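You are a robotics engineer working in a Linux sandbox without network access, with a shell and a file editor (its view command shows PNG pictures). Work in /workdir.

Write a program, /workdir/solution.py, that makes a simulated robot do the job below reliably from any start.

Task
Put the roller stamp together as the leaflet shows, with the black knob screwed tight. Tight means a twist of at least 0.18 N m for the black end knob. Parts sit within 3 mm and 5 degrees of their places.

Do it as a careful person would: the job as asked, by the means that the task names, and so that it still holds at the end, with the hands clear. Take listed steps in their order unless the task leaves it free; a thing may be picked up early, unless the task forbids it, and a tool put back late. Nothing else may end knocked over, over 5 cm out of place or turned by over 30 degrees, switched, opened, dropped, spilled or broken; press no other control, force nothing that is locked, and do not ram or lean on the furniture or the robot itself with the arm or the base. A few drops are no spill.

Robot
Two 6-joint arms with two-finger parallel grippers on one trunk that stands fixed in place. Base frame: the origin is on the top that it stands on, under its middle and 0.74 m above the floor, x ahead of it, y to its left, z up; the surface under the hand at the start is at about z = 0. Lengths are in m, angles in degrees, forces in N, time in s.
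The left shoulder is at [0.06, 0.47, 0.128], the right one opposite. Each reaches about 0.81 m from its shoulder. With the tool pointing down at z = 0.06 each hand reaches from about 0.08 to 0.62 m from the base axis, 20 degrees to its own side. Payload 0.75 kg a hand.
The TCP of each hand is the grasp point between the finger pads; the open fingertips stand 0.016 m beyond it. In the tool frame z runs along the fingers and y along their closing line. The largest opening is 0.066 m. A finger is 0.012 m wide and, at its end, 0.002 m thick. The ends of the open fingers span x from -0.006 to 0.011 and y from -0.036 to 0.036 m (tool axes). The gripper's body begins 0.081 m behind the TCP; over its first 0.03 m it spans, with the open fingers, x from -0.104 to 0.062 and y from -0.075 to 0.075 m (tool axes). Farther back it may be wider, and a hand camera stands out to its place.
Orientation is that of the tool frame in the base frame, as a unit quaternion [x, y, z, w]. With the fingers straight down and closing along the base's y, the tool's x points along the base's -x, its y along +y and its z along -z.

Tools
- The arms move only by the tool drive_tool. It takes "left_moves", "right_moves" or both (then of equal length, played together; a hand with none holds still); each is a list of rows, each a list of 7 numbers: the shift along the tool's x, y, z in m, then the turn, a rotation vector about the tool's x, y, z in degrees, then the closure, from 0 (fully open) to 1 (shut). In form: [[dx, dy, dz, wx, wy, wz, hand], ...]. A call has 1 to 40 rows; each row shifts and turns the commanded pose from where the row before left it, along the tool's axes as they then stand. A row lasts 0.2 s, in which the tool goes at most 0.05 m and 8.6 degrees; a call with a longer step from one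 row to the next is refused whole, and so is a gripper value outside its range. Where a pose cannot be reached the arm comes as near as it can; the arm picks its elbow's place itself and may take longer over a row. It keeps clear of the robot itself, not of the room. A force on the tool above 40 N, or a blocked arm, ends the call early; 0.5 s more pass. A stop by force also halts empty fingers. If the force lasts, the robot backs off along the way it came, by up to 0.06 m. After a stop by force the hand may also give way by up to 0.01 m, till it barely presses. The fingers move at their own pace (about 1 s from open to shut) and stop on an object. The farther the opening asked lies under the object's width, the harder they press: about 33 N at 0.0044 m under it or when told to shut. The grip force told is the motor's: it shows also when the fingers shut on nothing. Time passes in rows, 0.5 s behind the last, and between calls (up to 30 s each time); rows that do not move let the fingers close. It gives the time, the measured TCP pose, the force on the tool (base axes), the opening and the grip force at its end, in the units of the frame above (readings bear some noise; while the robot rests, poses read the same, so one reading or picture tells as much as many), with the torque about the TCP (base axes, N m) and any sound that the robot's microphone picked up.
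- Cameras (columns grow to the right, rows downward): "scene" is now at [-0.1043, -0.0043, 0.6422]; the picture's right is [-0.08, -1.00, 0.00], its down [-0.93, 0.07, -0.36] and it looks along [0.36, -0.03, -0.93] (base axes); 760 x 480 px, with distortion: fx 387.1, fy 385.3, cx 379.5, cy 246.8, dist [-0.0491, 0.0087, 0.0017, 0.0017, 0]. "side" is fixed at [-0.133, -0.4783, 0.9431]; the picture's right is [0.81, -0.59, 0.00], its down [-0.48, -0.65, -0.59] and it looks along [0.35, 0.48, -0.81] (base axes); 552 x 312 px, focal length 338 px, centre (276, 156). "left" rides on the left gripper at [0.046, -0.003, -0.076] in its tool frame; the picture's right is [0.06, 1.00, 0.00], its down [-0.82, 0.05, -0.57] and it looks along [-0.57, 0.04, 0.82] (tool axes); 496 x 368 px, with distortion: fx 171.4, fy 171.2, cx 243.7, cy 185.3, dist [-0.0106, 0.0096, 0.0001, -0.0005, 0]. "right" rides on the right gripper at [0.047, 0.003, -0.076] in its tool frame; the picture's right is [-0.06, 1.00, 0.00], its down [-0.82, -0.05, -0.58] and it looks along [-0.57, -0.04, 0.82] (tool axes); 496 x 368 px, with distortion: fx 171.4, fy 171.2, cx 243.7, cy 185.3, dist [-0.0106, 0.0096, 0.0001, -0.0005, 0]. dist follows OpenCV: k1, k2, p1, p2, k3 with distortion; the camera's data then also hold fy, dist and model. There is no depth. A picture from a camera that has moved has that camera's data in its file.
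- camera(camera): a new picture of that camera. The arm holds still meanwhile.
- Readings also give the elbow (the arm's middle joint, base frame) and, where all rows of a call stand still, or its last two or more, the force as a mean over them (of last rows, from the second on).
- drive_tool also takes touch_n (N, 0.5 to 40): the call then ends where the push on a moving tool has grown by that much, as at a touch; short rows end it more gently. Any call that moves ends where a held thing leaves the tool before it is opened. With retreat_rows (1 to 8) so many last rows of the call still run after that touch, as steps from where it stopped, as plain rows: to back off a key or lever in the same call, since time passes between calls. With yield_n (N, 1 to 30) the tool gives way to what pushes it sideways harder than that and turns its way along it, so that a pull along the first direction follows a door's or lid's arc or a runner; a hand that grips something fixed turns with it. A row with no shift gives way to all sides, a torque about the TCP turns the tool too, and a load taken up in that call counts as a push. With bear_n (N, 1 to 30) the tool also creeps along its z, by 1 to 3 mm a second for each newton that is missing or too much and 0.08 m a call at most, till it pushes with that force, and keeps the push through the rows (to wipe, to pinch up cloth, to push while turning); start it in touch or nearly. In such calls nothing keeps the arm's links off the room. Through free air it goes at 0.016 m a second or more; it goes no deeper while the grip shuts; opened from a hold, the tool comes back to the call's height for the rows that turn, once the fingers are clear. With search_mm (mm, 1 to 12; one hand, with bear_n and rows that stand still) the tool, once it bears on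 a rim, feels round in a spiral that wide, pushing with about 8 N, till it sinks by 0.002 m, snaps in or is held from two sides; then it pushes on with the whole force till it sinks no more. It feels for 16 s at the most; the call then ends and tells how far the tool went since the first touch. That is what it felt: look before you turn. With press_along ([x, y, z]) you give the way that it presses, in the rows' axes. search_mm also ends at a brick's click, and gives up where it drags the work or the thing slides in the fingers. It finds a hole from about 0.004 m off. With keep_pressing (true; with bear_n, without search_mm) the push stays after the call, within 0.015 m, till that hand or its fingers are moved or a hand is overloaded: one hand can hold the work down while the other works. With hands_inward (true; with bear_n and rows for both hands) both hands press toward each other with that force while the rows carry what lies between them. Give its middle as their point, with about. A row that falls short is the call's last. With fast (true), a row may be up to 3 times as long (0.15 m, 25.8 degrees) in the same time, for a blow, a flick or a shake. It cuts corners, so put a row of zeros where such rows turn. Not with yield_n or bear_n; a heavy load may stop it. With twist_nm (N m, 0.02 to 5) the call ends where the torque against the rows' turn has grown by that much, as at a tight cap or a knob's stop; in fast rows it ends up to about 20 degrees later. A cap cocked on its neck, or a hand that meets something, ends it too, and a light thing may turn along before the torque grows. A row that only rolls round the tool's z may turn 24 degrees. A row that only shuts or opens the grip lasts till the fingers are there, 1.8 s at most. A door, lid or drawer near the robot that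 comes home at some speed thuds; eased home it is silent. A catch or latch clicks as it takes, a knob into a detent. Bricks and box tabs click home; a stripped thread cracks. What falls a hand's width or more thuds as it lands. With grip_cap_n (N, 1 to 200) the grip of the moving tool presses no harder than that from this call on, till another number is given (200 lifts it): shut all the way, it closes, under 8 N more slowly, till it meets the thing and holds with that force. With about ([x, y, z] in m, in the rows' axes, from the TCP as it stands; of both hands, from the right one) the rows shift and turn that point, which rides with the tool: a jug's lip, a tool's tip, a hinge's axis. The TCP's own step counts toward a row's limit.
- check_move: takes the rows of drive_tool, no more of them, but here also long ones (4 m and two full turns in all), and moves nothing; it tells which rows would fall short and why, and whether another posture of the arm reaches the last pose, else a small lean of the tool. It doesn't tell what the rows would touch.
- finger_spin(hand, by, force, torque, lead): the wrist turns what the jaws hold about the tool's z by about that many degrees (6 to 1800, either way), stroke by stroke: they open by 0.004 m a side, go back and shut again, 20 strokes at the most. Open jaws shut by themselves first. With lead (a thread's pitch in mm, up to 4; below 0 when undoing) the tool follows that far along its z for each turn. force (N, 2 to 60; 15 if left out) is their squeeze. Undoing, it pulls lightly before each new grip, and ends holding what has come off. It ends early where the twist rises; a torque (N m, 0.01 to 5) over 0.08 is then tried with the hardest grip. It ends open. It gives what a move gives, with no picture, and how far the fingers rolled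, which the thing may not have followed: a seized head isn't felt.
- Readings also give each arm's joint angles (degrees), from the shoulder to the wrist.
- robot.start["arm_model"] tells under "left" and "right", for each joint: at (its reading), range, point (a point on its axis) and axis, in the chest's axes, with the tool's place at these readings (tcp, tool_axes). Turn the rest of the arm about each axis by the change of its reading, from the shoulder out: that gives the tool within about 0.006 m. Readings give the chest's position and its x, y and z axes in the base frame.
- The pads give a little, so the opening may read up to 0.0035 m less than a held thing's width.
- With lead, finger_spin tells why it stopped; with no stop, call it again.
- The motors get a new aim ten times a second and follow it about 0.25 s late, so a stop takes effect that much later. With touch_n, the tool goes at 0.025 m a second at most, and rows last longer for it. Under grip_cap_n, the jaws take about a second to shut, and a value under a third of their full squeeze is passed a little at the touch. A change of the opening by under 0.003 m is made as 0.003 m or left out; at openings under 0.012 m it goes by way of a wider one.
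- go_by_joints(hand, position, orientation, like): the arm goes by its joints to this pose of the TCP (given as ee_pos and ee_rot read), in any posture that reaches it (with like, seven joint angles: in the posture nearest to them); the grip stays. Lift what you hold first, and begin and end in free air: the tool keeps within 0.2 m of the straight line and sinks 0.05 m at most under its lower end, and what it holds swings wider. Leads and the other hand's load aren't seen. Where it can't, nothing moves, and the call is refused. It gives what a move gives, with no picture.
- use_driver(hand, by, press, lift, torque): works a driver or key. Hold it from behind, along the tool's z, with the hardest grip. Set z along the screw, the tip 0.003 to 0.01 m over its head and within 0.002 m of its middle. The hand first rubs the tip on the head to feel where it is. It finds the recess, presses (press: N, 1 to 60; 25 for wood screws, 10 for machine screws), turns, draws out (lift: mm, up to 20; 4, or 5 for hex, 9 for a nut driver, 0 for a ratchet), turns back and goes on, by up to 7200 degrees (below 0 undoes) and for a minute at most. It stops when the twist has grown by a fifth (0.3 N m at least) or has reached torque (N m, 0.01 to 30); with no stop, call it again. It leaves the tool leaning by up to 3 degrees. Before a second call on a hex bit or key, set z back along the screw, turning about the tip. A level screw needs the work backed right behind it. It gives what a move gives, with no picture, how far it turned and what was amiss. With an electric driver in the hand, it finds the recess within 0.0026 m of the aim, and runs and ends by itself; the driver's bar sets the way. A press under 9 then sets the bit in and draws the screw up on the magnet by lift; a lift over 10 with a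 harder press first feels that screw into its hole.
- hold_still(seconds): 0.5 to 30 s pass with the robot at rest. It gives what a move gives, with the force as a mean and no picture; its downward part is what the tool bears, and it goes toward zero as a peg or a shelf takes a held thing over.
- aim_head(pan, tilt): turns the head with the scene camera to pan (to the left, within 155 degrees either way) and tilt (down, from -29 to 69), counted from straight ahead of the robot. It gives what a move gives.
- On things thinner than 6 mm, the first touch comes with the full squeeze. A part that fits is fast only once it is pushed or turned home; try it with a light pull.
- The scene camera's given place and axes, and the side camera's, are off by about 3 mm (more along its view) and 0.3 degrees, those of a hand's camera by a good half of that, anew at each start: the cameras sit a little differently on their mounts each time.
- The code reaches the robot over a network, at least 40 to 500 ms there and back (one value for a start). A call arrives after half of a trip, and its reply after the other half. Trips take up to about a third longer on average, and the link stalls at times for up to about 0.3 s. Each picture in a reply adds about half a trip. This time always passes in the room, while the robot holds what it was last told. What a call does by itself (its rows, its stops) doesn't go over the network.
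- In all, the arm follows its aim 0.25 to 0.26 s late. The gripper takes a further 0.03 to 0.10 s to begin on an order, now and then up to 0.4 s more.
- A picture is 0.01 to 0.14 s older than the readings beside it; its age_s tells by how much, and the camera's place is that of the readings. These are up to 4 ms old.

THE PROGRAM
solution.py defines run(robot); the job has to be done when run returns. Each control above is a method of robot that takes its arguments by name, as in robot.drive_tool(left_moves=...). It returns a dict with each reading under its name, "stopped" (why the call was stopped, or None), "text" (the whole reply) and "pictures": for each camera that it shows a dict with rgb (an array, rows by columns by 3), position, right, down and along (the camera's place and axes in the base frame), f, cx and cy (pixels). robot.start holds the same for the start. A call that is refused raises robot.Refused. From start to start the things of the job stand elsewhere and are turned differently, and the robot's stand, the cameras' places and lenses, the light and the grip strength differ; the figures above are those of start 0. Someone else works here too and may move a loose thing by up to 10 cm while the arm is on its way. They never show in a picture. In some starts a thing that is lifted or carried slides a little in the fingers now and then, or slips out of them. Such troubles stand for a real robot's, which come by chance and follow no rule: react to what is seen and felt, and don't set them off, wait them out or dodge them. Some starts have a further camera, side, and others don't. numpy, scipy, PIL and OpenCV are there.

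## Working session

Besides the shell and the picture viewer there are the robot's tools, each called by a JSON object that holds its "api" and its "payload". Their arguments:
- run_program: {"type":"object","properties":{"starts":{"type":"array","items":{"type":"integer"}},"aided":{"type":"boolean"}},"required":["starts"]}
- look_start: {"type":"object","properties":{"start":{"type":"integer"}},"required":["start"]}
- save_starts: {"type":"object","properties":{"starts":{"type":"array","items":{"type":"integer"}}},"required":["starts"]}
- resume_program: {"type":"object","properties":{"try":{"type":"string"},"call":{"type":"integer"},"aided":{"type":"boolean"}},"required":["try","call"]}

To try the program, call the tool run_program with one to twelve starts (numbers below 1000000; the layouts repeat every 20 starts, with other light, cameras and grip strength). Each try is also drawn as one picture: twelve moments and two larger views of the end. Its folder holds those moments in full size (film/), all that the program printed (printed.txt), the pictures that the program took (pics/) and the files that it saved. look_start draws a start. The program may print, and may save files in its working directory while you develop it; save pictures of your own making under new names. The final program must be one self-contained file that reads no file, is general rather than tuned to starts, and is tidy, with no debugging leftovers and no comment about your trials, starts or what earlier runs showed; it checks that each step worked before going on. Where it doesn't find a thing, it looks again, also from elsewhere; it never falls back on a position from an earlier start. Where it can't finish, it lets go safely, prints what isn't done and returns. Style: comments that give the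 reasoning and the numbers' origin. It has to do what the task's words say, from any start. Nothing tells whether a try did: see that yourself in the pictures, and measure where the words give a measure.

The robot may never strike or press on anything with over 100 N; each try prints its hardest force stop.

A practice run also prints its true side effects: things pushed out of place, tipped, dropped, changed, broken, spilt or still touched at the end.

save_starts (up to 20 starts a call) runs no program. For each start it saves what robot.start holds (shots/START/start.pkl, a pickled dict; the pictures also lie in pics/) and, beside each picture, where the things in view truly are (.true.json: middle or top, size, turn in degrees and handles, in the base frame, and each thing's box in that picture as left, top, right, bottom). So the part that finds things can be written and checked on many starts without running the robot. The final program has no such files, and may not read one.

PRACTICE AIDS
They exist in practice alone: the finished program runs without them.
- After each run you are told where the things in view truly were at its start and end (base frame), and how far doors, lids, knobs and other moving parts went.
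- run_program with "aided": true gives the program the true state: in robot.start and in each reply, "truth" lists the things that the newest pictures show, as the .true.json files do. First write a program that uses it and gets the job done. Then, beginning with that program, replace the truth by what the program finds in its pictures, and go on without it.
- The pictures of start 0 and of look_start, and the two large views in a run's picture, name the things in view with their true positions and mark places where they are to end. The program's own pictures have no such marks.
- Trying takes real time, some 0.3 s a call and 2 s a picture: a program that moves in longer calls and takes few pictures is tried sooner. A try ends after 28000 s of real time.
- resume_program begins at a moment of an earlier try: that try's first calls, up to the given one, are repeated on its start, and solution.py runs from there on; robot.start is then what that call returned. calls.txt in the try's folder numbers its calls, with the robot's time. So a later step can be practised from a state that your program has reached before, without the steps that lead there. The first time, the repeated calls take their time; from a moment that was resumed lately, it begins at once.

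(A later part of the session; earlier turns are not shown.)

```bash
cd /workdir; cat src/e_job.py; cat dev/r3.py
```

```text
# ---------------------------------------------------------------- the job

TRAVEL_HEIGHT = 0.115           # of the TCP: a part in the fingers then clears the stud by 2 cm
SURE = 0.25                     # share of an outline that has to show as edges for a fit to count
CIRCLE = np.arange(0, 360, 15) * DEG


def clearances(points, obstacles):
    """For sets of points, the least distance of each set from each obstacle."""
    return np.stack([solid.distance(apply(inv(placed), points)).min(-1) for solid, placed in obstacles], -1)


def spread_out(poses, points):
    """The points as they lie at each of the poses."""
    poses = np.asarray(poses)
    return points @ poses[:, :3, :3].transpose(0, 2, 1) + poses[:, None, :3, 3]


def crowding(room, scale):
    """A cost for each candidate that rises steeply as it comes near to obstacles; infinite in touch."""
    return np.where(room.min(-1) > 0, np.exp(-np.maximum(room, 0) / scale).sum(-1), np.inf)


def tilt_of(tool):
    return angle_between(tool[:3, 2], -Z)


class Job:
    def __init__(self, robot):
        self.robot = robot
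        self.left, self.right = self.arms = Arm(robot, "left"), Arm(robot, "right")
        self.body, self.plate, self.knob = make_body(), make_plate(), make_knob()
        # The leaflet's order, from the bottom up.
        rings = [make_ring("teal wheel", TEAL, 22.9, 12), make_ring("first spacer", WHITE, 14.1, 8),
                 make_ring("yellow wheel", YELLOW, 22.9, 12), make_ring("second spacer", WHITE, 14.1, 8),
                 make_ring("pink wheel", PINK, 22.9, 12)]
        height = TONGUE.top
        for ring in rings:
            ring.seat = shift(Z * (height + ring.half_height))
            height += 2 * ring.half_height
        self.plate.seat = shift([-28.6 * MM, 0, AXLE.top + self.plate.half_height])
        self.knob.seat = shift(Z * (AXLE.top + 2 * self.plate.half_height + self.knob.half_height))
        self.loose, self.fitted = rings + [self.plate, self.knob], []
        self.boards = self.ribs = self.leaflet = None

    # ------------------------------------------------------------ getting about

    def obstacles(self, arm, without=()):
        """Everything known, as pairs of a solid and its pose."""
        found = [(TABLE, np.eye(4)), (POST, np.eye(4))] + [(ARM_BASE, shift(each.base)) for each in self.arms]
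        if self.leaflet is not None:
            found += [(LEAFLET, self.leaflet @ pose(turn(Y * LEAFLET_LEAN)))] + [(BOARD, board) for board in arm.boards]
            found += [(RIB, arm.boards[self.ribs[0]] @ rib) for rib in self.ribs[1]]
        placed = [(thing, thing.pose) for thing in [self.body] + self.loose if thing.pose is not None]
        placed += [(part, self.body.pose @ part.seat) for part in self.fitted if self.body not in without]
        return found + [(solid, where) for thing, where in placed if thing not in without and thing is not arm.load
                        for solid in thing.solids]

    @staticmethod
    def bulk(arm):
        """Points all over the hand and what it holds, in the tool frame."""
        points = hand_points(arm.width)
        return points if arm.load is None else np.vstack([points, apply(arm.grip, arm.load.corners[::3])])

    def room_along(self, arm, joints, waypoints, points, obstacles):
        """The least clearance of the points on a way through the waypoints; below zero if there is no such way."""
        stations = [joints]
        for waypoint in waypoints:
            leg = arm.path(stations[-1], waypoint, 15 * MM)
            if leg is None:
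                return -1.0
            stations += leg
        return clearances(spread_out([arm.true_pose(joints)[0] for joints in stations[1:]], points), obstacles).min()

    def travel(self, arm, goal, within=2 * MM):
        """Up, across and down to the goal, as low as is safe; if need be the hand turns over its own board."""
        start, points, obstacles = arm.pose, self.bulk(arm), self.obstacles(arm)
        routes = [[goal]] if norm(start[:2, 3] - goal[:2, 3]) < 0.06 else []
        for height in TRAVEL_HEIGHT + np.array([0, 0.04, 0.08]):
            up, over = (shift(Z * max(height - end[2, 3], 0)) @ end for end in (start, goal))
            aside = [0.24, 0.5 * arm.base[1], height]
            routes += [[up, over, goal], [up, pose(start[:3, :3], aside), pose(goal[:3, :3], aside), over, goal]]
        # The ends are given, so a way can't be expected to have more room than they do.
        wanted = min(12 * MM, clearances(spread_out([start, goal], points), obstacles).min() - 0.5 * MM)
        for route in routes:
            if self.room_along(arm, arm.joints, route, points, obstacles) > wanted:
                for waypoint, following in zip(route, route[1:]):
                    if norm(gap(waypoint, following)) > MM and norm(gap(arm.pose, waypoint)) > 3 * MM:
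                        arm.go(waypoint, 8 * MM, stride=45 * MM)
                return arm.go(goal, within)
        raise Trouble(f"the {arm.side} hand has no free way to {np.round(goal[:3, 3], 3)}")

    def park(self, arm):
        """Ahead of its own shoulder, where the arm hides nothing and is out of the other's way."""
        goal = pose(pointing_down(np.pi), arm.base + [0.3, 0, 0.22])
        if norm(gap(arm.pose, goal)[:3]) > 30 * MM:
            self.travel(arm, goal, 10 * MM)

    def choose(self, arm, tools, costs, turning=0.05):
        """The index of the cheapest tool pose that the arm can reach, with a small price on the wrist's turning."""
        best, lowest = None, np.inf
        for index in np.argsort(costs)[:150]:
            if costs[index] >= lowest:
                break
            joints = arm.solve(tools[index])
            if joints is not None and arm.solve(shift(Z * 40 * MM) @ tools[index], joints) is not None:
                cost = costs[index] + turning * np.abs(joints - arm.joints)[3:].sum()
                if cost < lowest:
                    best, lowest = index, cost
        if best is None:
            raise Trouble(f"the {arm.side} hand finds no room near {np.round(tools[0][:3, 3], 3)}")
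        return best

    def look_at(self, arm, target, distance, earlier=()):
        """A hand camera's picture of the target, from a direction some 35 degrees off those of the earlier views."""
        # The target is to show 10 degrees from the tool's axis, in the free part of the picture ahead of the fingers.
        sight = turn(Y * -10 * DEG) @ Z
        tools = [pose(pointing_down(side, lean * DEG), target) @ shift(-distance * sight - [0.046, 0, -0.076])
                 for side in CIRCLE for lean in (0, -15, 20)]
        costs = crowding(clearances(spread_out(tools, self.bulk(arm)), self.obstacles(arm)) - 8 * MM, 8 * MM)
        for i, tool in enumerate(tools):
            apart = min([angle_between(tool[:3, :3] @ sight, target - view.eye) for view in earlier], default=np.pi)
            costs[i] += 0.5 * tilt_of(tool) + 3 * max(35 * DEG - apart, 0)
        self.travel(arm, tools[self.choose(arm, tools, costs, 0.1)], 5 * MM)
        return arm.look()

    # ------------------------------------------------------------ finding things

    def overviews(self):
        """Pictures of the head's camera with the arms parked: straight ahead first, then turned a little."""
        for arm in self.arms:
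            self.park(arm)
        for pan, tilt in ((0, 66), (15, 60), (-15, 60)):
            self.robot.aim_head(pan=pan, tilt=tilt)
            reply = self.robot.camera(camera="scene")
            note_truth(reply)  # dev
            yield View(reply["pictures"]["scene"])

    def ground(self):
        """Where loose things can lie: on or near the boards or between them, but not in the robot or the leaflet."""
        middle = shift((self.boards[0][:3, 3] + self.boards[1][:3, 3]) / 2)
        ground = np.any([BOARD.distance(apply(inv(place), GRID)) < 0.15 for place in (*self.boards, middle)], axis=0)
        ground &= ~around(np.zeros(3), 0.06) & ~around(self.left.base, 0.11) & ~around(self.right.base, 0.11)
        behind, aside, _ = np.moveaxis(apply(inv(self.leaflet), GRID), -1, 0)
        return ground & ((behind < -10 * MM) | (np.abs(aside) > 0.22 + 0.25 * behind))

    def hide_body(self, view):
        for solid in (BLOCK, TONGUE, STUD, STACK if self.fitted else AXLE):
            view.paint(view.covered, apply(self.body.pose, solid.corners), 2)
        return view

    def survey(self):
        """Rough places of everything."""
        for view in self.overviews():
            boards, leaflet = find_boards(view), find_leaflet(view)
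            if len(boards) == 2 and leaflet is not None:
                self.boards = self.left.boards = self.right.boards = boards
                self.leaflet, self.ribs = leaflet, find_ribs(view, boards)
                if self.update(view):
                    return
        raise Trouble("the boards, the leaflet or the body aren't to be seen")

    def update(self, view):
        """Takes the rough places of the body and the loose parts from an overview. Tells whether it shows the body."""
        ground = self.ground()
        body = find_body(view, self.body, ground)
        if body is None:
            return False
        self.body.pose = body
        self.hide_body(view)
        for i, part in enumerate(self.loose):
            places = find_part(view, part, ground)[sum(other.material is part.material for other in self.loose[:i]):]
            part.pose = places[0] if places else None
        return True

    def calibrate(self, arm):
        """Shows the boards to the hand's camera from the postures that it will work in, and fits the arm to them."""
        own = self.arms.index(arm)
        centre, inward = self.boards[own][:3, 3], -np.sign(arm.base[1])
        middle = np.array([0.2, 0.0, 0.0])
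        # (where, camera's heading mirrored for the left arm, lean): first the own board from high above.
        tour = [(centre + Z * 0.17, 180, 0), (centre + Z * 0.17, 230, 0), (centre + Z * 0.17, 280, 0),
                (centre + Z * 0.11, 100, 0), (centre + Z * 0.11, 160, 20), (centre + Z * 0.11, 230, -20),
                (middle + Z * 0.14, 270, 0), (middle + Z * 0.14, 180, 0), (middle + Z * 0.12, 90, 0)]
        sightings = []
        for stop, (place, side, lean) in enumerate(tour):
            try:
                self.travel(arm, pose(pointing_down(inward * side * DEG, lean * DEG), place), 10 * MM)
            except Trouble as trouble:
                say("   tour", stop, trouble)  # dev
                continue
            view = arm.look()
            rough = len(sightings) < 3
            for index in [own] if rough else [0, 1]:
                spread, reaches = ((20 * MM, 4 * DEG), (25, 18, 12, 8, 5, 3, 2, 1.5)) if rough else ((5 * MM, DEG), (8, 5, 3, 2, 1.5))
                fit = Fit([view], BOARD_SHAPE, arm.boards[index], np.repeat(spread, 3), reaches)
                if fit.score > 0.18 and fit.count > 25:
                    points, across, _, offsets, strength = match_edges(view, BOARD_SHAPE, fit.pose, 1.5)
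                    good = np.flatnonzero((strength > 0.25) & (np.abs(offsets) < 0.7))[::2]
                    sightings.append((view.joints, index, apply(inv(fit.pose), points[good]), unit(across[good]) @ view.pose[:3, :3]))
                say("   board", stop, index, round(fit.score, 2), fit.count, mmdeg(gap(arm.boards[index], fit.pose)))  # dev
            if sightings:
                miss = arm.calibrate(sightings, self.boards)
        say("calibrated", arm.side, len(sightings), round(miss / DEG, 3), arm.offset / DEG, arm.sag / DEG)  # dev
        if len(sightings) < 5 or miss > 0.2 * DEG:
            raise Trouble(f"the {arm.side} hand's camera doesn't see the boards well enough")
        self.park(arm)

    def guesses(self, arm, part):
        """Places to try for a part: where it was, what the head's camera shows, what the hand's camera shows."""
        if part.pose is not None:
            yield part.pose
        ground = self.ground() & around(arm.base, 0.62)
        view = next(self.overviews())
        self.update(view)
        yield from find_part(view, part, ground)
        views = []
        for _ in range(3):
            views.append(self.hide_body(self.look_at(arm, arm.boards[self.arms.index(arm)][:3, 3], 0.22, views)))
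            yield from find_part(views[-1], part, ground)[:2]

    def locate(self, arm, part):
        """Measures the part's pose, and its neighbours', in two close pictures, and returns these."""
        for guess in self.guesses(arm, part):
            try:
                views = [self.look_at(arm, guess[:3, 3], 0.135)]
                places = find_part(views[0], part, around(guess[:3, 3], 25 * MM))
                fit = max((measure(views, part, place) for place in [guess] + places[:1]), key=lambda fit: fit.score)
                show("first", views[0], part, fit)  # dev
                if fit.score < SURE:
                    continue
                views.append(self.look_at(arm, fit.pose[:3, 3], 0.125, views))
            except Trouble as trouble:
                say("   guess", trouble)  # dev
                continue
            fit = measure(views, part, fit.pose)
            show("second", views[1], part, fit)  # dev
            if fit.score < SURE:
                continue
            for other in self.loose:
                if other is not part and other.pose is not None and norm(other.pose[:3, 3] - fit.pose[:3, 3]) < 0.1:
                    near = measure(views, other, other.pose)
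                    show("neighbour", views[1], other, near)  # dev
                    if norm(near.pose[:3, 3] - fit.pose[:3, 3]) < 5 * MM:
                        other.pose = None       # a twin that was taken for this very part
                    elif near.score > SURE:
                        other.pose = near.pose
            part.pose = fit.pose
            return views
        raise Trouble(f"the {part.name} isn't to be found")

    # ------------------------------------------------------------ handling parts

    def plan_grip(self, arm, part):
        """The part's pose in the tool frame and the opening for the roomiest grip, as square to the part as can be."""
        options = []
        for side in CIRCLE if part.is_round else (0, np.pi):
            for lean in np.arange(-150, 151, 7.5) * DEG:
                if tilt_of(part.pose @ pose(pointing_down(side, lean))) > 42 * DEG:
                    continue
                # The knob has to sit on the wrist's axis to be spun; a slanted grip is kept shallow.
                pad = 0.0 if part is self.knob and lean == 0 else PAD
                for short in np.array([0, 0.3, 0.6]):
                    grip = shift([pad, 0, TIP - part.reach * (1 - short)]) @ inv(pose(pointing_down(side, lean), part.waist))
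                    options.append((grip, 0.8 * short + 2 * abs(lean) + 0.5 * (lean != 0)))
        tools = [part.pose @ inv(grip) for grip, _ in options]
        obstacles, costs, openings = self.obstacles(arm), [], part.width + np.array([13, 7]) * MM
        for opening in openings:
            costs += list(crowding(clearances(spread_out(tools, hand_points(opening)), obstacles), 2.5 * MM)
                          + [cost for _, cost in options])
        best = self.choose(arm, tools * len(openings), np.array(costs))
        say("   grip: cost %.2f" % costs[best], "tilt %.0f" % (tilt_of(tools[best % len(tools)]) / DEG), "open", openings[best // len(tools)], "in hand %.0f" % (angle_between(options[best % len(tools)][0][:3, 2], -Z) / DEG))  # dev
        return options[best % len(tools)][0], openings[best // len(tools)]

    def holds(self, arm, part):
        """The opening reads up to 3.5 mm under a held width."""
        return -5 * MM < arm.width - part.width < 2 * MM

    def measure_grip(self, arm):
        """Fits the held part's pose in the tool frame. Returns the picture with the part marked as covering it."""
        part, view = arm.load, arm.look()
        own = copy.copy(view)
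        own.pose = arm.mount
        shape = Shape(part.outline, part.material, in_hand=True)
        # The pads centre and square the part along their closing line; it can slide and pivot between them.
        spread = [3 * MM, 0.5 * MM, 2 * MM, 3 * DEG, 10 * DEG, 2 * DEG]
        fit = max((Fit([own], shape, arm.grip, spread, start=moved(arm.grip, np.r_[0, 0, 0, 0, pivot * DEG, 0]))
                   for pivot in (0, -20, 20)), key=lambda fit: fit.score)
        show("held", own, shape, fit, arm.grip)  # dev
        if not self.holds(arm, part) or fit.score < SURE:
            raise Trouble(f"the {part.name} doesn't sit in the fingers")
        arm.grip = fit.pose
        for solid in part.solids:
            view.paint(view.covered, apply(view.tool @ arm.grip, solid.corners), 3)
        return view

    def pick(self, arm, part):
        views = self.locate(arm, part)
        grip, opening = self.plan_grip(arm, part)
        arm.set_fingers(opening)
        self.travel(arm, part.pose @ inv(grip) @ shift(Z * -28 * MM))
        # Look again on the way in and just before closing: the part may have been moved meanwhile.
        for back in (12 * MM, 0.0, 0.0):
            views.append(arm.look())
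            fit = Fit(views[-3:], part, part.pose, [3 * MM] * 3 + [5 * DEG] * 3, (5, 3, 2, 1.5))
            still = Fit(views[-1:], part, fit.pose, [MM] * 3 + [2 * DEG] * 3, (2, 1.5))
            show("approach", views[-1], part, fit, part.pose, still.score)  # dev
            if still.score < 0.7 * SURE:
                raise Trouble(f"the {part.name} is no longer where it was")
            part.pose = fit.pose
            goal = part.pose @ inv(grip) @ shift(Z * -back)
            if norm(gap(arm.pose, goal)[:3]) > 0.8 * MM:
                arm.go(goal, 0.8 * MM, stride=8 * MM)
        arm.set_fingers(0, grip_cap_n=20)
        say("   closed: width %.1f force %.1f" % (arm.width / MM, arm.reply[arm.side + "_gripper_force"]))  # dev
        if not self.holds(arm, part):
            raise Trouble(f"the fingers missed the {part.name}")
        arm.load, arm.grip = part, grip
        arm.go(shift(Z * 20 * MM) @ arm.pose, 5 * MM, stride=8 * MM)
        self.measure_grip(arm)

    def let_go(self, arm, rise=25 * MM):
        """Opens a little and draws the fingers back."""
        if arm.load is not None:
            arm.load.pose = arm.pose @ arm.grip
        width = arm.width if arm.load is None else arm.load.width
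        arm.set_fingers(min(width + 8 * MM, OPEN))
        arm.load = None
        arm.move(arm.pose @ shift(Z * -rise), stride=10 * MM)

    def measure_body(self, views, spread):
        fit = Fit(views, self.body, self.body.pose, [spread, spread, 1.5 * MM, 0.5 * DEG, 0.5 * DEG, spread / (80 * MM)],
                  (16, 12, 8, 5, 3, 2, 1.5) if spread > 3 * MM else (5, 3, 2, 1.5))
        show("body", views[-1], self.body, fit, self.body.pose)  # dev
        return fit
KEEP=True
def run(robot):
    job=Job(robot);job.survey()
    arm=job.left;job.calibrate(arm)
    part=job.loose[0];job.pick(arm,part)
    def at(z,off=(0,0)):
        B=job.body.pose
        P=upright(apply(B,[off[0]*MM,off[1]*MM,z*MM+part.half_height]),0)
        T=pose(pointing_down(heading(-B[:3,0])))
        H=T@arm.grip;R=turn_onto(H[:3,2],Z)
        return pose(R@T[:3,:3],P[:3,3]-R@H[:3,3])
    def rel(): return (inv(job.body.pose)@arm.pose@arm.grip)[:3,3]/MM-[0,0,part.half_height/MM]
    def look(sp=2*MM):
        v=job.measure_grip(arm);job.body.pose=job.measure_body([v],sp).pose
    job.travel(arm,at(100));look(8*MM)
    arm.go(at(80));look()
    for off in [(0,0),(1,0),(-1,0),(0,1),(0,-1),(2,0),(-2,0),(0,2),(0,-2),(3,0),(0,3)]:
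        print('=== offset',off)
        arm.go(at(75,off),1*MM);look()
        arm.go(at(61,off),0.7*MM,stride=4*MM);look()
        arm.go(at(61,off),0.7*MM,stride=4*MM);print('before',rel())
        for z in(58,55,52,49):
            arm.move(at(z,off),stride=1.5*MM);print('  to',z,rel(),arm.reply['left_ft_force'])
        look();print('after',rel())
        arm.move(shift(Z*25*MM)@arm.pose,stride=4*MM)
    arm.go(at(75),1*MM);look()
    for z in(61,52,40,25,10,4.5):
        arm.move(at(z),stride=2*MM);look();print('  to',z,rel(),arm.reply['left_ft_force'])
    job.let_go(arm);job.park(arm);next(job.overviews())
```

```bash
cd /workdir; ls runs runs/*; cat dev/mv.py dev/lag.py dev/r2.py; ls tmp | head -50
```

```text
runs:
002_start3
003_start5
004_start13
005_start1
005_start6
005_start8
005_start9
006_start1
007_start1
008_start1
009_start1
010_start1

runs/002_start3:
pics

runs/003_start5:
calls.txt
film
film.png
log.pkl
pics
printed.txt
solution.py

runs/004_start13:
calls.txt
film
film.png
fit.pkl
log.pkl
pics
printed.txt
solution.py

runs/005_start1:
calls.txt
film
film.png
fit.pkl
log.pkl
pics
printed.txt
solution.py

runs/005_start6:
calls.txt
film
film.png
fit.pkl
log.pkl
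pics
printed.txt
solution.py

runs/005_start8:
calls.txt
film
film.png
fit.pkl
log.pkl
pics
printed.txt
solution.py

runs/005_start9:
calls.txt
film
film.png
fit.pkl
log.pkl
pics
printed.txt
solution.py

runs/006_start1:
calls.txt
film
film.png
log.pkl
pics
printed.txt
solution.py

runs/007_start1:
calls.txt
film
film.png
fits0.jpg
fits1.jpg
log.pkl
pics
printed.txt
solution.py

runs/008_start1:
calls.txt
film
film.png
log.pkl
pics
printed.txt
solution.py

runs/009_start1:
calls.txt
film
film.png
log.pkl
pics
printed.txt
solution.py

runs/010_start1:
calls.txt
film
film.png
fits0.jpg
fits1.jpg
fits2.jpg
fits3.jpg
log.pkl
pics
printed.txt
solution.py
import pickle,numpy as np,sys
np.set_printoptions(precision=2, suppress=True, linewidth=220)
L,_=pickle.load(open(sys.argv[1]+'/log.pkl','rb'))
D=np.pi/180
for l in L[int(sys.argv[2]):int(sys.argv[3])]:
    print(l['side'][0],l['t'],l['n'],'dq',np.round((l['last']-l['first'])/D,1),'lag',(l['cmd']-l['q'])/D,'err',np.round(l['err']/np.r_[[1e-3]*3,[D]*3],1),l['F'])
import pickle,numpy as np,sys,cv2
L,_=pickle.load(open(sys.argv[1]+'/log.pkl','rb'))
D=np.pi/180
im=np.full((1260,1900,3),255,np.uint8)
for c,side in enumerate(('left','right')):
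    l=[x for x in L if x['side']==side][:150]
    dc=np.array([x['last']+x['lag']-x['first']-x['lag0'] for x in l])/D
    dq=np.array([x['q']-x['first'] for x in l])/D
    lag=np.cumsum(dc-dq,0);big=np.abs(dq).max(1)>15
    for j in range(6):
        P=np.c_[c*950+20+np.arange(len(l))*910/len(l),j*210+105-(lag[:,j]-np.median(lag[:,j]))*70].astype(int)
        for y in(-1,-.5,0,.5,1): cv2.line(im,(c*950+10,int(j*210+105-y*70)),(c*950+940,int(j*210+105-y*70)),(225,)*3)
        for p in P[big]: cv2.line(im,(int(p[0]),j*210+20),(int(p[0]),j*210+190),(120,220,220))
        cv2.polylines(im,[P.astype(np.int32)],False,(150,)*3)
        for p,d in zip(P,dq[:,j]): cv2.circle(im,tuple(p.tolist()),int(np.clip(2+abs(d)*3,2,5)),(0,0,255) if d>0.03 else (255,0,0) if d<-0.03 else (0,170,0),-1)
cv2.imwrite('tmp/a.png',im)
def run(robot):
    job=Job(robot);a=job.right
    a.go(pose(pointing_down(np.pi),[0.3,-0.3,0.2]))
    a.go(pose(pointing_down(100*DEG),[0.2,-0.1,0.12]))
    q0=a.joints.copy();T0=a.pose;c=q0.copy()
    def rep(tag):
        J=a.chain(a.joints)[1];tau=J.T@np.r_[a.reply['right_ft_force'],a.reply['right_torque']]
        print(tag,'cmd',(c-q0)/DEG,'q',(a.joints-q0)/DEG,'lag',(c-a.joints)/DEG,'tau',tau,'p',(a.pose[:3,3]-T0[:3,3])/MM)
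    def step(d,n=1,still=0):
        nonlocal c
        rows=[]
        for i in range(n):
            s=inv(a.chain(c)[0])@a.chain(c+d/n)[0];c=c+d/n
            rows.append([*s[:3,3],*turn_vector(s[:3,:3])/DEG])
        a.drive(rows+[np.zeros(6)]*still)
    for i in range(6): a.drive([np.zeros(6)]);rep('zero')
    for i in range(3): a.read(robot.hold_still(seconds=1));rep('hold')
    for sg in(1,-1,1):
        for i in range(18): step(sg*np.ones(6)*0.12*DEG);rep('step')
        a.read(robot.hold_still(seconds=2));rep('hold')
    for i in range(8): step((-1)**(i+1)*np.ones(6)*1.6*DEG);rep('jump')
    for i in range(8): step((-1)**(i+1)*np.ones(6)*1.6*DEG,8);rep('slow')
    print(a.reply['text'])
S.pkl
a.png
b.png
sheet0.png
sheet1.png
sheet2.png
sheet3.png
sheet4.png
views.pkl
```

View /workdir/start0/pics/000_scene.png

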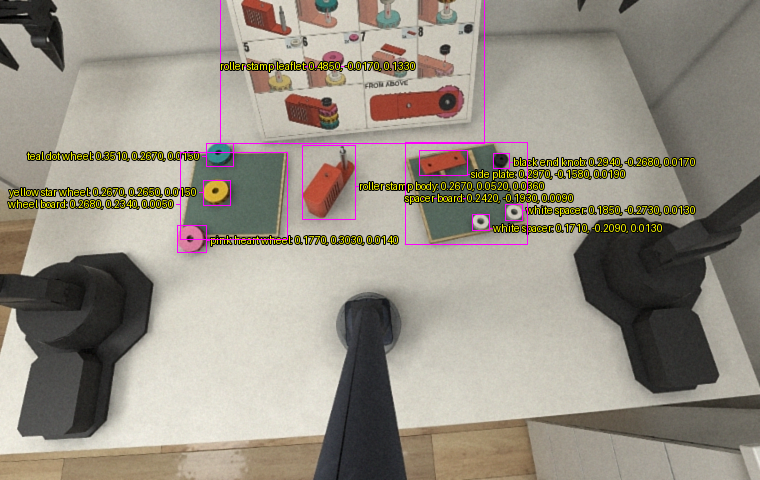

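```bash
cd /workdir; python dev/mv.py runs/010_start1 0 70; cat runs/009_start1/printed.txt | head -100
```

```text
l 1.1 2 dq [-0.3 -7.3  8.8  0.1 -2.6 -0.2] lag [-0.46 -0.58  0.53  0.15 -0.11 -0.32] err [ 0.5 -1.1  0.6 -0.  -0.1 -0.1] [7.0, -1.5, 3.1]
r 2.8 4 dq [-15.9 -14.2  18.5   0.   -5.4 -15.7] lag [-0.06 -0.22  0.08 -0.24  0.02 -0.11] err [-1.2  0.4  0.2  0.4 -0.2 -0.1] [6.4, 0.9, 3.4]
l 8.8 9 dq [49.2  4.4  5.1  0.  -9.5 49.3] lag [ 0.58  0.42 -0.73  0.75 -0.21  0.59] err [ 1.7  4.  -2.5  0.8 -0.1 -0.1] [-3.1, 4.6, -1.8]
l 11.9 8 dq [  0.3  -0.1  -0.3   4.5   0.3 -47.1] lag [-0.   -0.67 -0.5   1.06  0.09 -0.77] err [ 1.   1.5 -1.2  0.8 -0.5  0.1] [1.7, -1.8, -2.4]
l 15.2 9 dq [ -0.9  -0.2   0.1   1.3  -0.3 -51.2] lag [-0.52 -0.6   0.3   0.98 -0.08 -0.82] err [ 0.9  1.  -0.7  0.6 -0.6  0.1] [0.7, -1.7, 0.1]
l 22.8 30 dq [ -0.4   3.4   8.1   0.9 -11.8 179.3] lag [-0.32 -0.08  0.22  0.88  0.29  0.23] err [ 1.6  1.1 -4.3  0.7 -0.2 -0.4] [-0.4, -0.7, 3.2]
l 27.1 13 dq [-10.7   5.5  -5.2  18.2  10.5 -76.5] lag [-0.29 -0.01 -0.44  1.04  0.44 -0.65] err [ 1.9  2.  -4.4  1.  -0.3  0. ] [-5.3, 2.9, -0.7]
l 30.8 10 dq [ 10.4 -18.3  19.6 -16.4 -32.8 -54.2] lag [ 0.34 -0.87  0.26  0.8  -0.   -0.74] err [ 1.8  2.2 -2.4  0.7 -0.3  0.1] [4.4, -4.3, 0.4]
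l 32.6 1 dq [ 0.  -0.8 -1.   0.   1.7 -0. ] lag [ 0.32 -0.67 -0.73  0.99  0.24 -0.1 ] err [ 1.1  2.9 -2.5  0.8 -0.4 -0.4] [1.2, 0.3, -3.6]
l 35.6 11 dq [ 24.1  42.8 -63.8   1.6  40.3 -16.2] lag [ 0.15 -0.37 -0.86  1.16  0.23 -0.71] err [  2.2   2.  -10.3   1.5  -0.6   0.3] [-3.0, 10.3, -2.2]
l 36.7 1 dq [-0.1 -0.9 -0.5  1.   0.1 -0.5] lag [-0.33 -1.61 -0.43  1.04 -0.03 -0.21] err [ 2.1  1.2 -9.3  1.4 -0.5 -0.2] [-1.3, 3.3, -2.6]
l 41.6 16 dq [-0.4 -1.1  0.1  0.9 -0.3 90. ] lag [-0.31 -1.54 -0.34  1.17  0.33  0.22] err [  2.5   2.1 -12.2   1.5  -0.6  -0.1] [2.2, -6.2, -0.8]
l 42.7 1 dq [-0.1 -1.  -0.7  1.   0.4 -0. ] lag [-0.24 -1.51 -0.97  0.92  0.2  -0.29] err [  2.1   2.6 -11.2   1.6  -0.3  -0. ] [-0.9, 0.9, -4.0]
l 43.7 1 dq [ 0.  -1.  -0.6  0.8  0.1 -0. ] lag [-0.08 -1.49 -0.79  1.01  0.19 -0.3 ] err [  2.6   2.  -10.1   1.4  -0.5  -0. ] [-0.3, -0.6, -3.1]
l 44.9 1 dq [ 0.  -0.9 -0.4  0.9  0.1 -0. ] lag [ 0.15 -1.48 -0.68  1.05  0.09 -0.27] err [ 2.7  1.9 -9.5  1.4 -0.5 -0.1] [-0.3, 2.7, -3.4]
l 45.9 1 dq [ 0.  -0.9 -0.3  0.9 -0.  -0. ] lag [ 0.16 -1.46 -0.65  1.12  0.17 -0.27] err [ 3.1  1.1 -9.2  1.2 -0.7 -0.1] [2.0, -3.8, -1.5]
l 51.0 16 dq [ 0.  -0.3  2.7  0.9 -3.4 90.2] lag [ 0.21 -0.89  0.15  1.17  0.14  0.26] err [ 3.   1.1 -4.1  0.6 -0.9 -0.2] [0.8, -4.3, 2.6]
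l 58.5 28 dq [ -73.6  -39.5   32.9    1.1    6.3 -163.7] lag [-0.33  0.35 -0.46  0.03  0.17 -0.61] err [ 0.3 -0.9 -1.5 -0.1  0.2  0.3] [-5.1, 0.5, -4.0]
l 61.0 8 dq [ 44.  -10.1  29.6  -0.1 -19.7  -1.2] lag [ 0.21  0.01  0.25  0.74  0.22 -0.28] err [ 2.1  1.7 -2.7  0.8 -0.3  0.1] [0.6, 0.2, 2.4]
l 62.3 2 dq [-0.   4.1  5.4  0.9 -9.9 -0.5] lag [-0.21  0.29  0.06  1.14  0.24 -0.68] err [ 1.4  2.9 -2.4  0.8 -0.4 -0.1] [-0.8, -1.6, 3.4]
l 68.8 23 dq [  -8.8    1.5    1.    13.8    7.4 -135.8] lag [-0.29  0.05  0.34  0.92  0.89 -0.69] err [ 2.7  1.1 -2.8  0.6 -0.6  0.1] [-0.5, -1.5, 1.8]
l 72.9 3 dq [-0.  -6.2 -6.3 -0.9 12.2  2.7] lag [ 0.03 -0.26 -0.96  0.53  1.13  0.03] err [ 1.   1.3 -2.5  0.2 -1.  -0.1] [0.7, -0.1, -3.6]
l 76.2 12 dq [-13.7 -13.7  10.5  11.3 -11.1  68. ] lag [-0.33 -0.08  0.01  0.66  0.6   0.46] err [ 0.9  1.4 -0.8  0.2 -1.  -0.2] [4.2, -1.6, 1.4]
l 77.8 3 dq [ -0.1   9.2   8.    5.2 -14.9  -8.2] lag [ 0.27  0.4   0.19  0.78  0.49 -0.31] err [ 0.9  2.  -1.9  0.5 -0.4 -0.1] [0.5, 1.6, 2.6]
l 78.8 1 dq [ 0.  -0.1 -0.2  0.6  0.6 -0.1] lag [ 0.16 -0.29 -0.54  0.56  0.51 -0.22] err [ 0.7  0.9 -0.3  0.2 -0.6 -0.2] [-0.5, -0.7, -4.0]
l 80.8 3 dq [ 1.7  3.6  1.5  2.7 -5.  -1.4] lag [0.71 0.06 0.24 0.27 0.48 0.59] err [ 1.5  2.1 -2.3  0.3 -0.3 -0.2] [1.5, 1.7, 3.2]
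l 81.8 1 dq [ 0.5 -0.5 -0.1  0.1  0.6  0.8] lag [ 0.63 -0.38 -0.47  0.26  0.64  0.78] err [ 2.5  1.3  0.1  0.  -0.8 -0. ] [1.0, 0.5, -3.4]
l 82.9 1 dq [ 0.4  0.2 -0.1  0.1  0.5  0.5] lag [ 0.41 -0.13 -0.38  0.33  0.53  0.67] err [ 0.9  1.1 -2.4  0.4  0.  -0.2] [-3.2, 1.9, -0.9]
l 84.0 1 dq [ 0.2 -0.7  0.   0.2  0.4  0.4] lag [ 0.44 -0.64 -0.29  0.05  0.6   0.56] err [ 2.2  0.1 -0.1 -0.1 -0.5  0.1] [2.0, -0.1, -2.5]
l 85.0 1 dq [ 0.2 -0.1  0.  -0.1  0.5  0.3] lag [ 0.44 -0.44  0.19 -0.04  0.8   0.58] err [ 2.1  0.9 -0.3  0.  -0.8  0.1] [5.3, 0.0, 0.1]
l 86.8 2 dq [ 1.3  3.3  0.5  2.1 -2.6 -1.3] lag [ 0.48 -0.16  0.41  0.36  0.75  0.18] err [ 2.6  1.4 -2.4  0.4 -0.4 -0. ] [1.0, 1.5, 4.0]
l 87.9 1 dq [ 0.2 -0.7  0.   0.2  0.9  0.4] lag [ 0.49 -1.05  0.39  0.3   0.66  0.79] err [ 1.8  1.2 -1.7  0.3 -0.3 -0.2] [3.2, -1.2, -3.0]
l 88.9 1 dq [ 0.2 -0.5  0.   0.1  0.6  0.5] lag [ 0.49 -1.04  0.38  0.29  0.65  0.79] err [ 1.7  1.2 -1.7  0.3 -0.3 -0.2] [3.4, -1.6, -2.7]
l 90.0 1 dq [ 0.2 -0.5  0.   0.1  0.6  0.5] lag [ 0.49 -1.06  0.39  0.29  0.61  0.78] err [ 1.6  1.2 -1.8  0.3 -0.3 -0.2] [4.4, -1.1, -2.8]
l 91.0 1 dq [ 0.2 -0.5  0.   0.1  0.5  0.5] lag [ 0.49 -1.05  0.38  0.28  0.6   0.78] err [ 1.5  1.2 -1.8  0.3 -0.2 -0.2] [2.8, -1.3, -2.7]
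l 92.7 1 dq [-0.5  0.2 -0.5  0.4  1.5 -0.4] lag [ 0.1   0.08 -0.38  0.42  0.59  0.01] err [ 1.8  1.8 -1.8  0.3 -0.2  0.1] [-4.3, 0.0, 0.6]
l 93.8 1 dq [ 0.4 -0.5  0.   0.3  0.5  0.3] lag [ 0.59 -0.65 -0.27  0.2   0.6   0.65] err [ 2.9  0.8 -0.1  0.  -0.6  0.1] [0.6, -0.5, -3.5]
l 94.8 1 dq [ 0.3 -0.1  0.1  0.   0.5  0.4] lag [ 0.38 -0.48  0.47  0.66  0.72  0.03] err [ 3.2  1.   0.2  0.2 -0.8  0.2] [4.6, -0.2, -3.0]
l 95.9 1 dq [ 0.1  0.1  0.1  0.5  0.6 -0.2] lag [ 0.34  0.23  0.37  0.64  0.42 -0.15] err [ 0.8  1.5 -1.5  0.4 -0.2 -0.2] [0.0, -0.9, 2.8]
l 97.0 1 dq [ 0.1 -0.3 -0.   0.5  0.3  0.1] lag [ 0.34 -0.76  0.21  0.41  0.5   0.51] err [ 0.9  1.1 -1.2  0.3 -0.3 -0.2] [3.6, 0.5, -3.1]
l 100.3 3 dq [ 0.  -4.3 -2.  -3.3  5.5  4.5] lag [ 0.68 -0.24 -0.57  0.57  0.56  0.56] err [ 2.1  2.9 -0.4  0.4 -0.9 -0.2] [-0.2, 2.1, -5.1]
l 102.3 3 dq [ 0.  -9.8 -9.  -5.6 17.2  9.3] lag [ 0.11 -0.3  -0.95  0.2   1.04  0.31] err [ 0.5  1.  -2.3  0.2 -0.7 -0. ] [0.6, 1.2, -3.8]
l 105.4 11 dq [ 53.1  54.1 -61.9 -18.7  15.   -1.8] lag [ 0.11 -0.01 -1.44  0.98  0.59 -0.97] err [ 1.9  4.  -9.9  1.3 -0.8  0.3] [-2.1, 8.1, -1.5]
l 106.5 1 dq [-0.1 -0.6 -1.1  1.1  0.5 -0.7] lag [-0.37 -1.28 -1.    1.39  0.22 -0.48] err [ 2.6  3.3 -8.9  1.4 -0.9 -0.2] [-1.2, -0.6, -2.3]
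l 107.5 1 dq [-0.1 -0.7 -0.6  1.2  0.1 -0.2] lag [-0.35 -1.27 -0.95  1.37  0.21 -0.47] err [ 2.7  3.2 -8.6  1.4 -0.9 -0.2] [0.6, -0.7, -3.5]
l 108.6 1 dq [-0.1 -0.7 -0.6  1.2  0.1 -0.2] lag [-0.35 -1.25 -0.94  1.37  0.23 -0.47] err [ 2.7  3.  -8.4  1.3 -0.9 -0.2] [-0.8, -0.9, -2.7]
l 109.6 1 dq [-0.1 -0.7 -0.6  1.2  0.1 -0.2] lag [-0.37 -1.21 -0.91  1.4   0.25 -0.48] err [ 2.7  2.8 -8.   1.3 -1.  -0.2] [-0.2, 0.0, -2.9]
l 111.3 1 dq [ 0.   0.8  1.1  1.1 -2.7  1.4] lag [ 0.44 -0.18 -0.05  1.14 -0.03  0.02] err [ 4.2  3.3 -7.9  1.3 -0.7  0.1] [1.3, -0.4, 7.2]
l 112.4 1 dq [ 0.2 -0.7 -0.4  1.   0.1 -0.2] lag [ 0.35 -1.25 -0.81  1.23  0.15 -0.55] err [ 3.8  3.2 -7.7  1.3 -0.8  0.1] [0.3, 2.3, -3.6]
l 113.5 1 dq [ 0.1 -0.7 -0.4  1.1  0.  -0.3] lag [ 0.33 -1.23 -0.79  1.26  0.17 -0.56] err [ 3.8  3.  -7.5  1.2 -0.8  0.1] [1.1, -0.7, -2.4]
l 114.5 1 dq [ 0.1 -0.7 -0.4  1.1  0.1 -0.3] lag [ 0.33 -1.27 -0.76  1.26  0.15 -0.56] err [ 3.8  3.  -7.7  1.2 -0.8  0.1] [0.6, -1.0, -2.1]
l 115.6 1 dq [ 0.1 -0.7 -0.4  1.1  0.1 -0.3] lag [ 0.33 -1.26 -0.74  1.26  0.15 -0.56] err [ 3.8  2.9 -7.5  1.2 -0.8  0.1] [0.9, -1.2, -1.7]
l 117.2 1 dq [ 0.1 -0.2  0.   0.9 -0.5 -0.2] lag [ 0.5  -0.74 -0.33  0.87  0.09 -0.3 ] err [ 4.4  0.6 -1.8  0.2 -0.7  0.1] [0.9, -1.8, 1.1]
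l 118.3 1 dq [ 0.3 -0.2 -0.1  0.7  0.2 -0. ] lag [ 0.48 -0.74 -0.46  1.09  0.09 -0.33] err [ 4.7  1.6 -2.   0.5 -0.8  0. ] [0.5, 2.7, -0.6]
l 119.3 1 dq [ 0.2 -0.2 -0.1  0.9 -0.  -0.1] lag [ 0.33 -0.78 -0.42  1.1  -0.12 -0.33] err [ 3.6  1.4 -2.1  0.5 -0.8 -0.1] [-1.3, 7.6, -0.2]
l 120.4 1 dq [ 0.1 -0.2 -0.   1.  -0.1 -0.1] lag [ 0.33 -0.77 -0.41  1.1  -0.17 -0.33] err [ 3.6  1.3 -2.   0.5 -0.8 -0.1] [-1.6, 6.8, -1.7]
l 121.5 1 dq [ 0.1 -0.2 -0.   1.  -0.1 -0.1] lag [ 0.33 -0.78 -0.4   1.1  -0.16 -0.33] err [ 3.6  1.2 -2.   0.5 -0.8 -0.1] [-0.6, 6.2, -1.2]
l 123.7 4 dq [ 0.3  1.   0.9  0.1 -1.6  0.4] lag [ 0.56  0.24  0.11  0.99 -0.04  0.41] err [ 4.8  2.4 -3.7  0.7 -0.7 -0.1] [0.1, -0.1, 11.0]
l 124.9 2 dq [ 0.3 -0.3 -0.3  0.8  0.1  0.2] lag [ 0.51 -0.88 -0.64  1.18  0.07  0.3 ] err [ 5.   2.8 -3.9  0.8 -0.8 -0.1] [0.3, 2.6, 0.1]
l 126.2 2 dq [ 0.3 -0.3 -0.3  1.  -0.   0.1] lag [ 0.4  -0.86 -0.67  1.5   0.26  0.03] err [ 5.4  1.6 -3.9  0.5 -1.2 -0.1] [1.8, -1.0, 2.9]
l 127.5 2 dq [ 0.2 -0.3 -0.3  1.3  0.4 -0.2] lag [ 0.39 -0.85 -0.66  1.4   0.32 -0.29] err [ 5.   2.  -3.7  0.6 -1.1 -0.2] [0.7, -1.5, 1.8]
l 128.7 2 dq [ 0.1 -0.3 -0.3  1.3  0.2 -0. ] lag [ 0.42 -0.86 -0.64  1.32  0.37 -0.27] err [ 4.9  1.7 -3.7  0.5 -1.  -0.2] [0.0, 4.1, -0.5]
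l 130.8 3 dq [  6.9   7.2  -9.6 -14.4  12.9   9.9] lag [ 0.51 -0.41 -0.98  0.86  0.49  0.25] err [ 5.2  3.  -9.5  1.3 -0.8 -0.2] [-0.9, 9.0, -0.9]
l 132.3 3 dq [ 0.3 -1.  -0.6  1.   0.4 -0. ] lag [ 0.42 -1.64 -0.7   1.26  0.17  0.09] err [ 4.9  2.6 -9.   1.4 -1.  -0.1] [0.6, 0.3, -3.1]
l 133.8 3 dq [ 0.2 -1.1 -0.3  1.1  0.1 -0.1] lag [ 0.37 -1.67 -0.63  1.24  0.08 -0.39] err [ 4.4  2.5 -8.9  1.4 -1.  -0.1] [-0.1, 1.7, -2.7]
l 135.4 3 dq [ 0.1 -1.1 -0.2  1.1 -0.  -0.1] lag [ 0.38 -1.63 -0.61  1.26  0.38 -0.4 ] err [ 4.7  0.7 -8.9  0.9 -1.  -0.2] [0.9, -7.4, -1.7]
l 136.8 3 dq [ 0.1 -1.1 -0.2  1.1  0.5 -0.2] lag [ 0.38 -1.57 -0.62  1.26  0.05 -0.28] err [ 4.6  2.5 -8.   1.4 -1.  -0.2] [0.2, 3.4, -2.1]
l 138.8 5 dq [ 0.1 -0.8  0.   1.1 -0.5  0.1] lag [ 0.35 -1.42 -0.2   1.35  0.23 -0.06] err [ 4.5  2.7 -8.4  1.1 -1.1 -0.1] [0.5, -7.1, 0.3]
l 140.9 6 dq [ 0.1 -0.7 -0.3  1.2 -0.1 -0.2] lag [ 0.35 -1.2  -0.68  1.51  0.15 -0.42] err [ 5.2  1.4 -5.4  0.8 -1.2 -0.2] [0.6, 1.9, -2.4]
l 142.5 4 dq [ 0.1 -0.5 -0.   1.3 -0.2 -0. ] lag [ 0.36 -0.99 -0.43  1.51  0.19 -0.3 ] err [ 5.4 -0.2 -2.7  0.3 -1.2 -0.4] [0.5, 0.9, -0.3]
   find teal wheel [(0.88, [206.0, 329.0])]
   find first spacer [(1.52, [302.0, -253.0]), (1.31, [278.0, -157.0]), (0.41, [101.0, 367.0])]
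   find yellow wheel [(0.91, [342.0, 301.0])]
   find second spacer [(1.52, [302.0, -253.0]), (1.31, [278.0, -157.0]), (0.41, [101.0, 367.0])]
   find pink wheel [(0.94, [222.0, 193.0])]
   find side plate [(0.93, [204.0, -215.0])]
   find knob [(0.82, [188.0, -334.0]), (0.45, [201.0, 307.0])]
Traceback (most recent call last):
  File "solution.py", line 1182, in run
    try: _run(robot)
         ~~~~^^^^^^^
  File "solution.py", line 1153, in run
    arm=job.left;job.calibrate(arm)
                 ~~~~~~~~~~~~~^^^^^
  File "solution.py", line 1005, in calibrate
    view = arm.look()
  File "solution.py", line 550, in look
    self.read(reply)
    ~~~~~~~~~^^^^^^^
  File "solution.py", line 457, in read
    self.width = reply[self.side + "_gripper_width"]
                 ~~~~~^^^^^^^^^^^^^^^^^^^^^^^^^^^^^^
KeyError: 'left_gripper_width'
```

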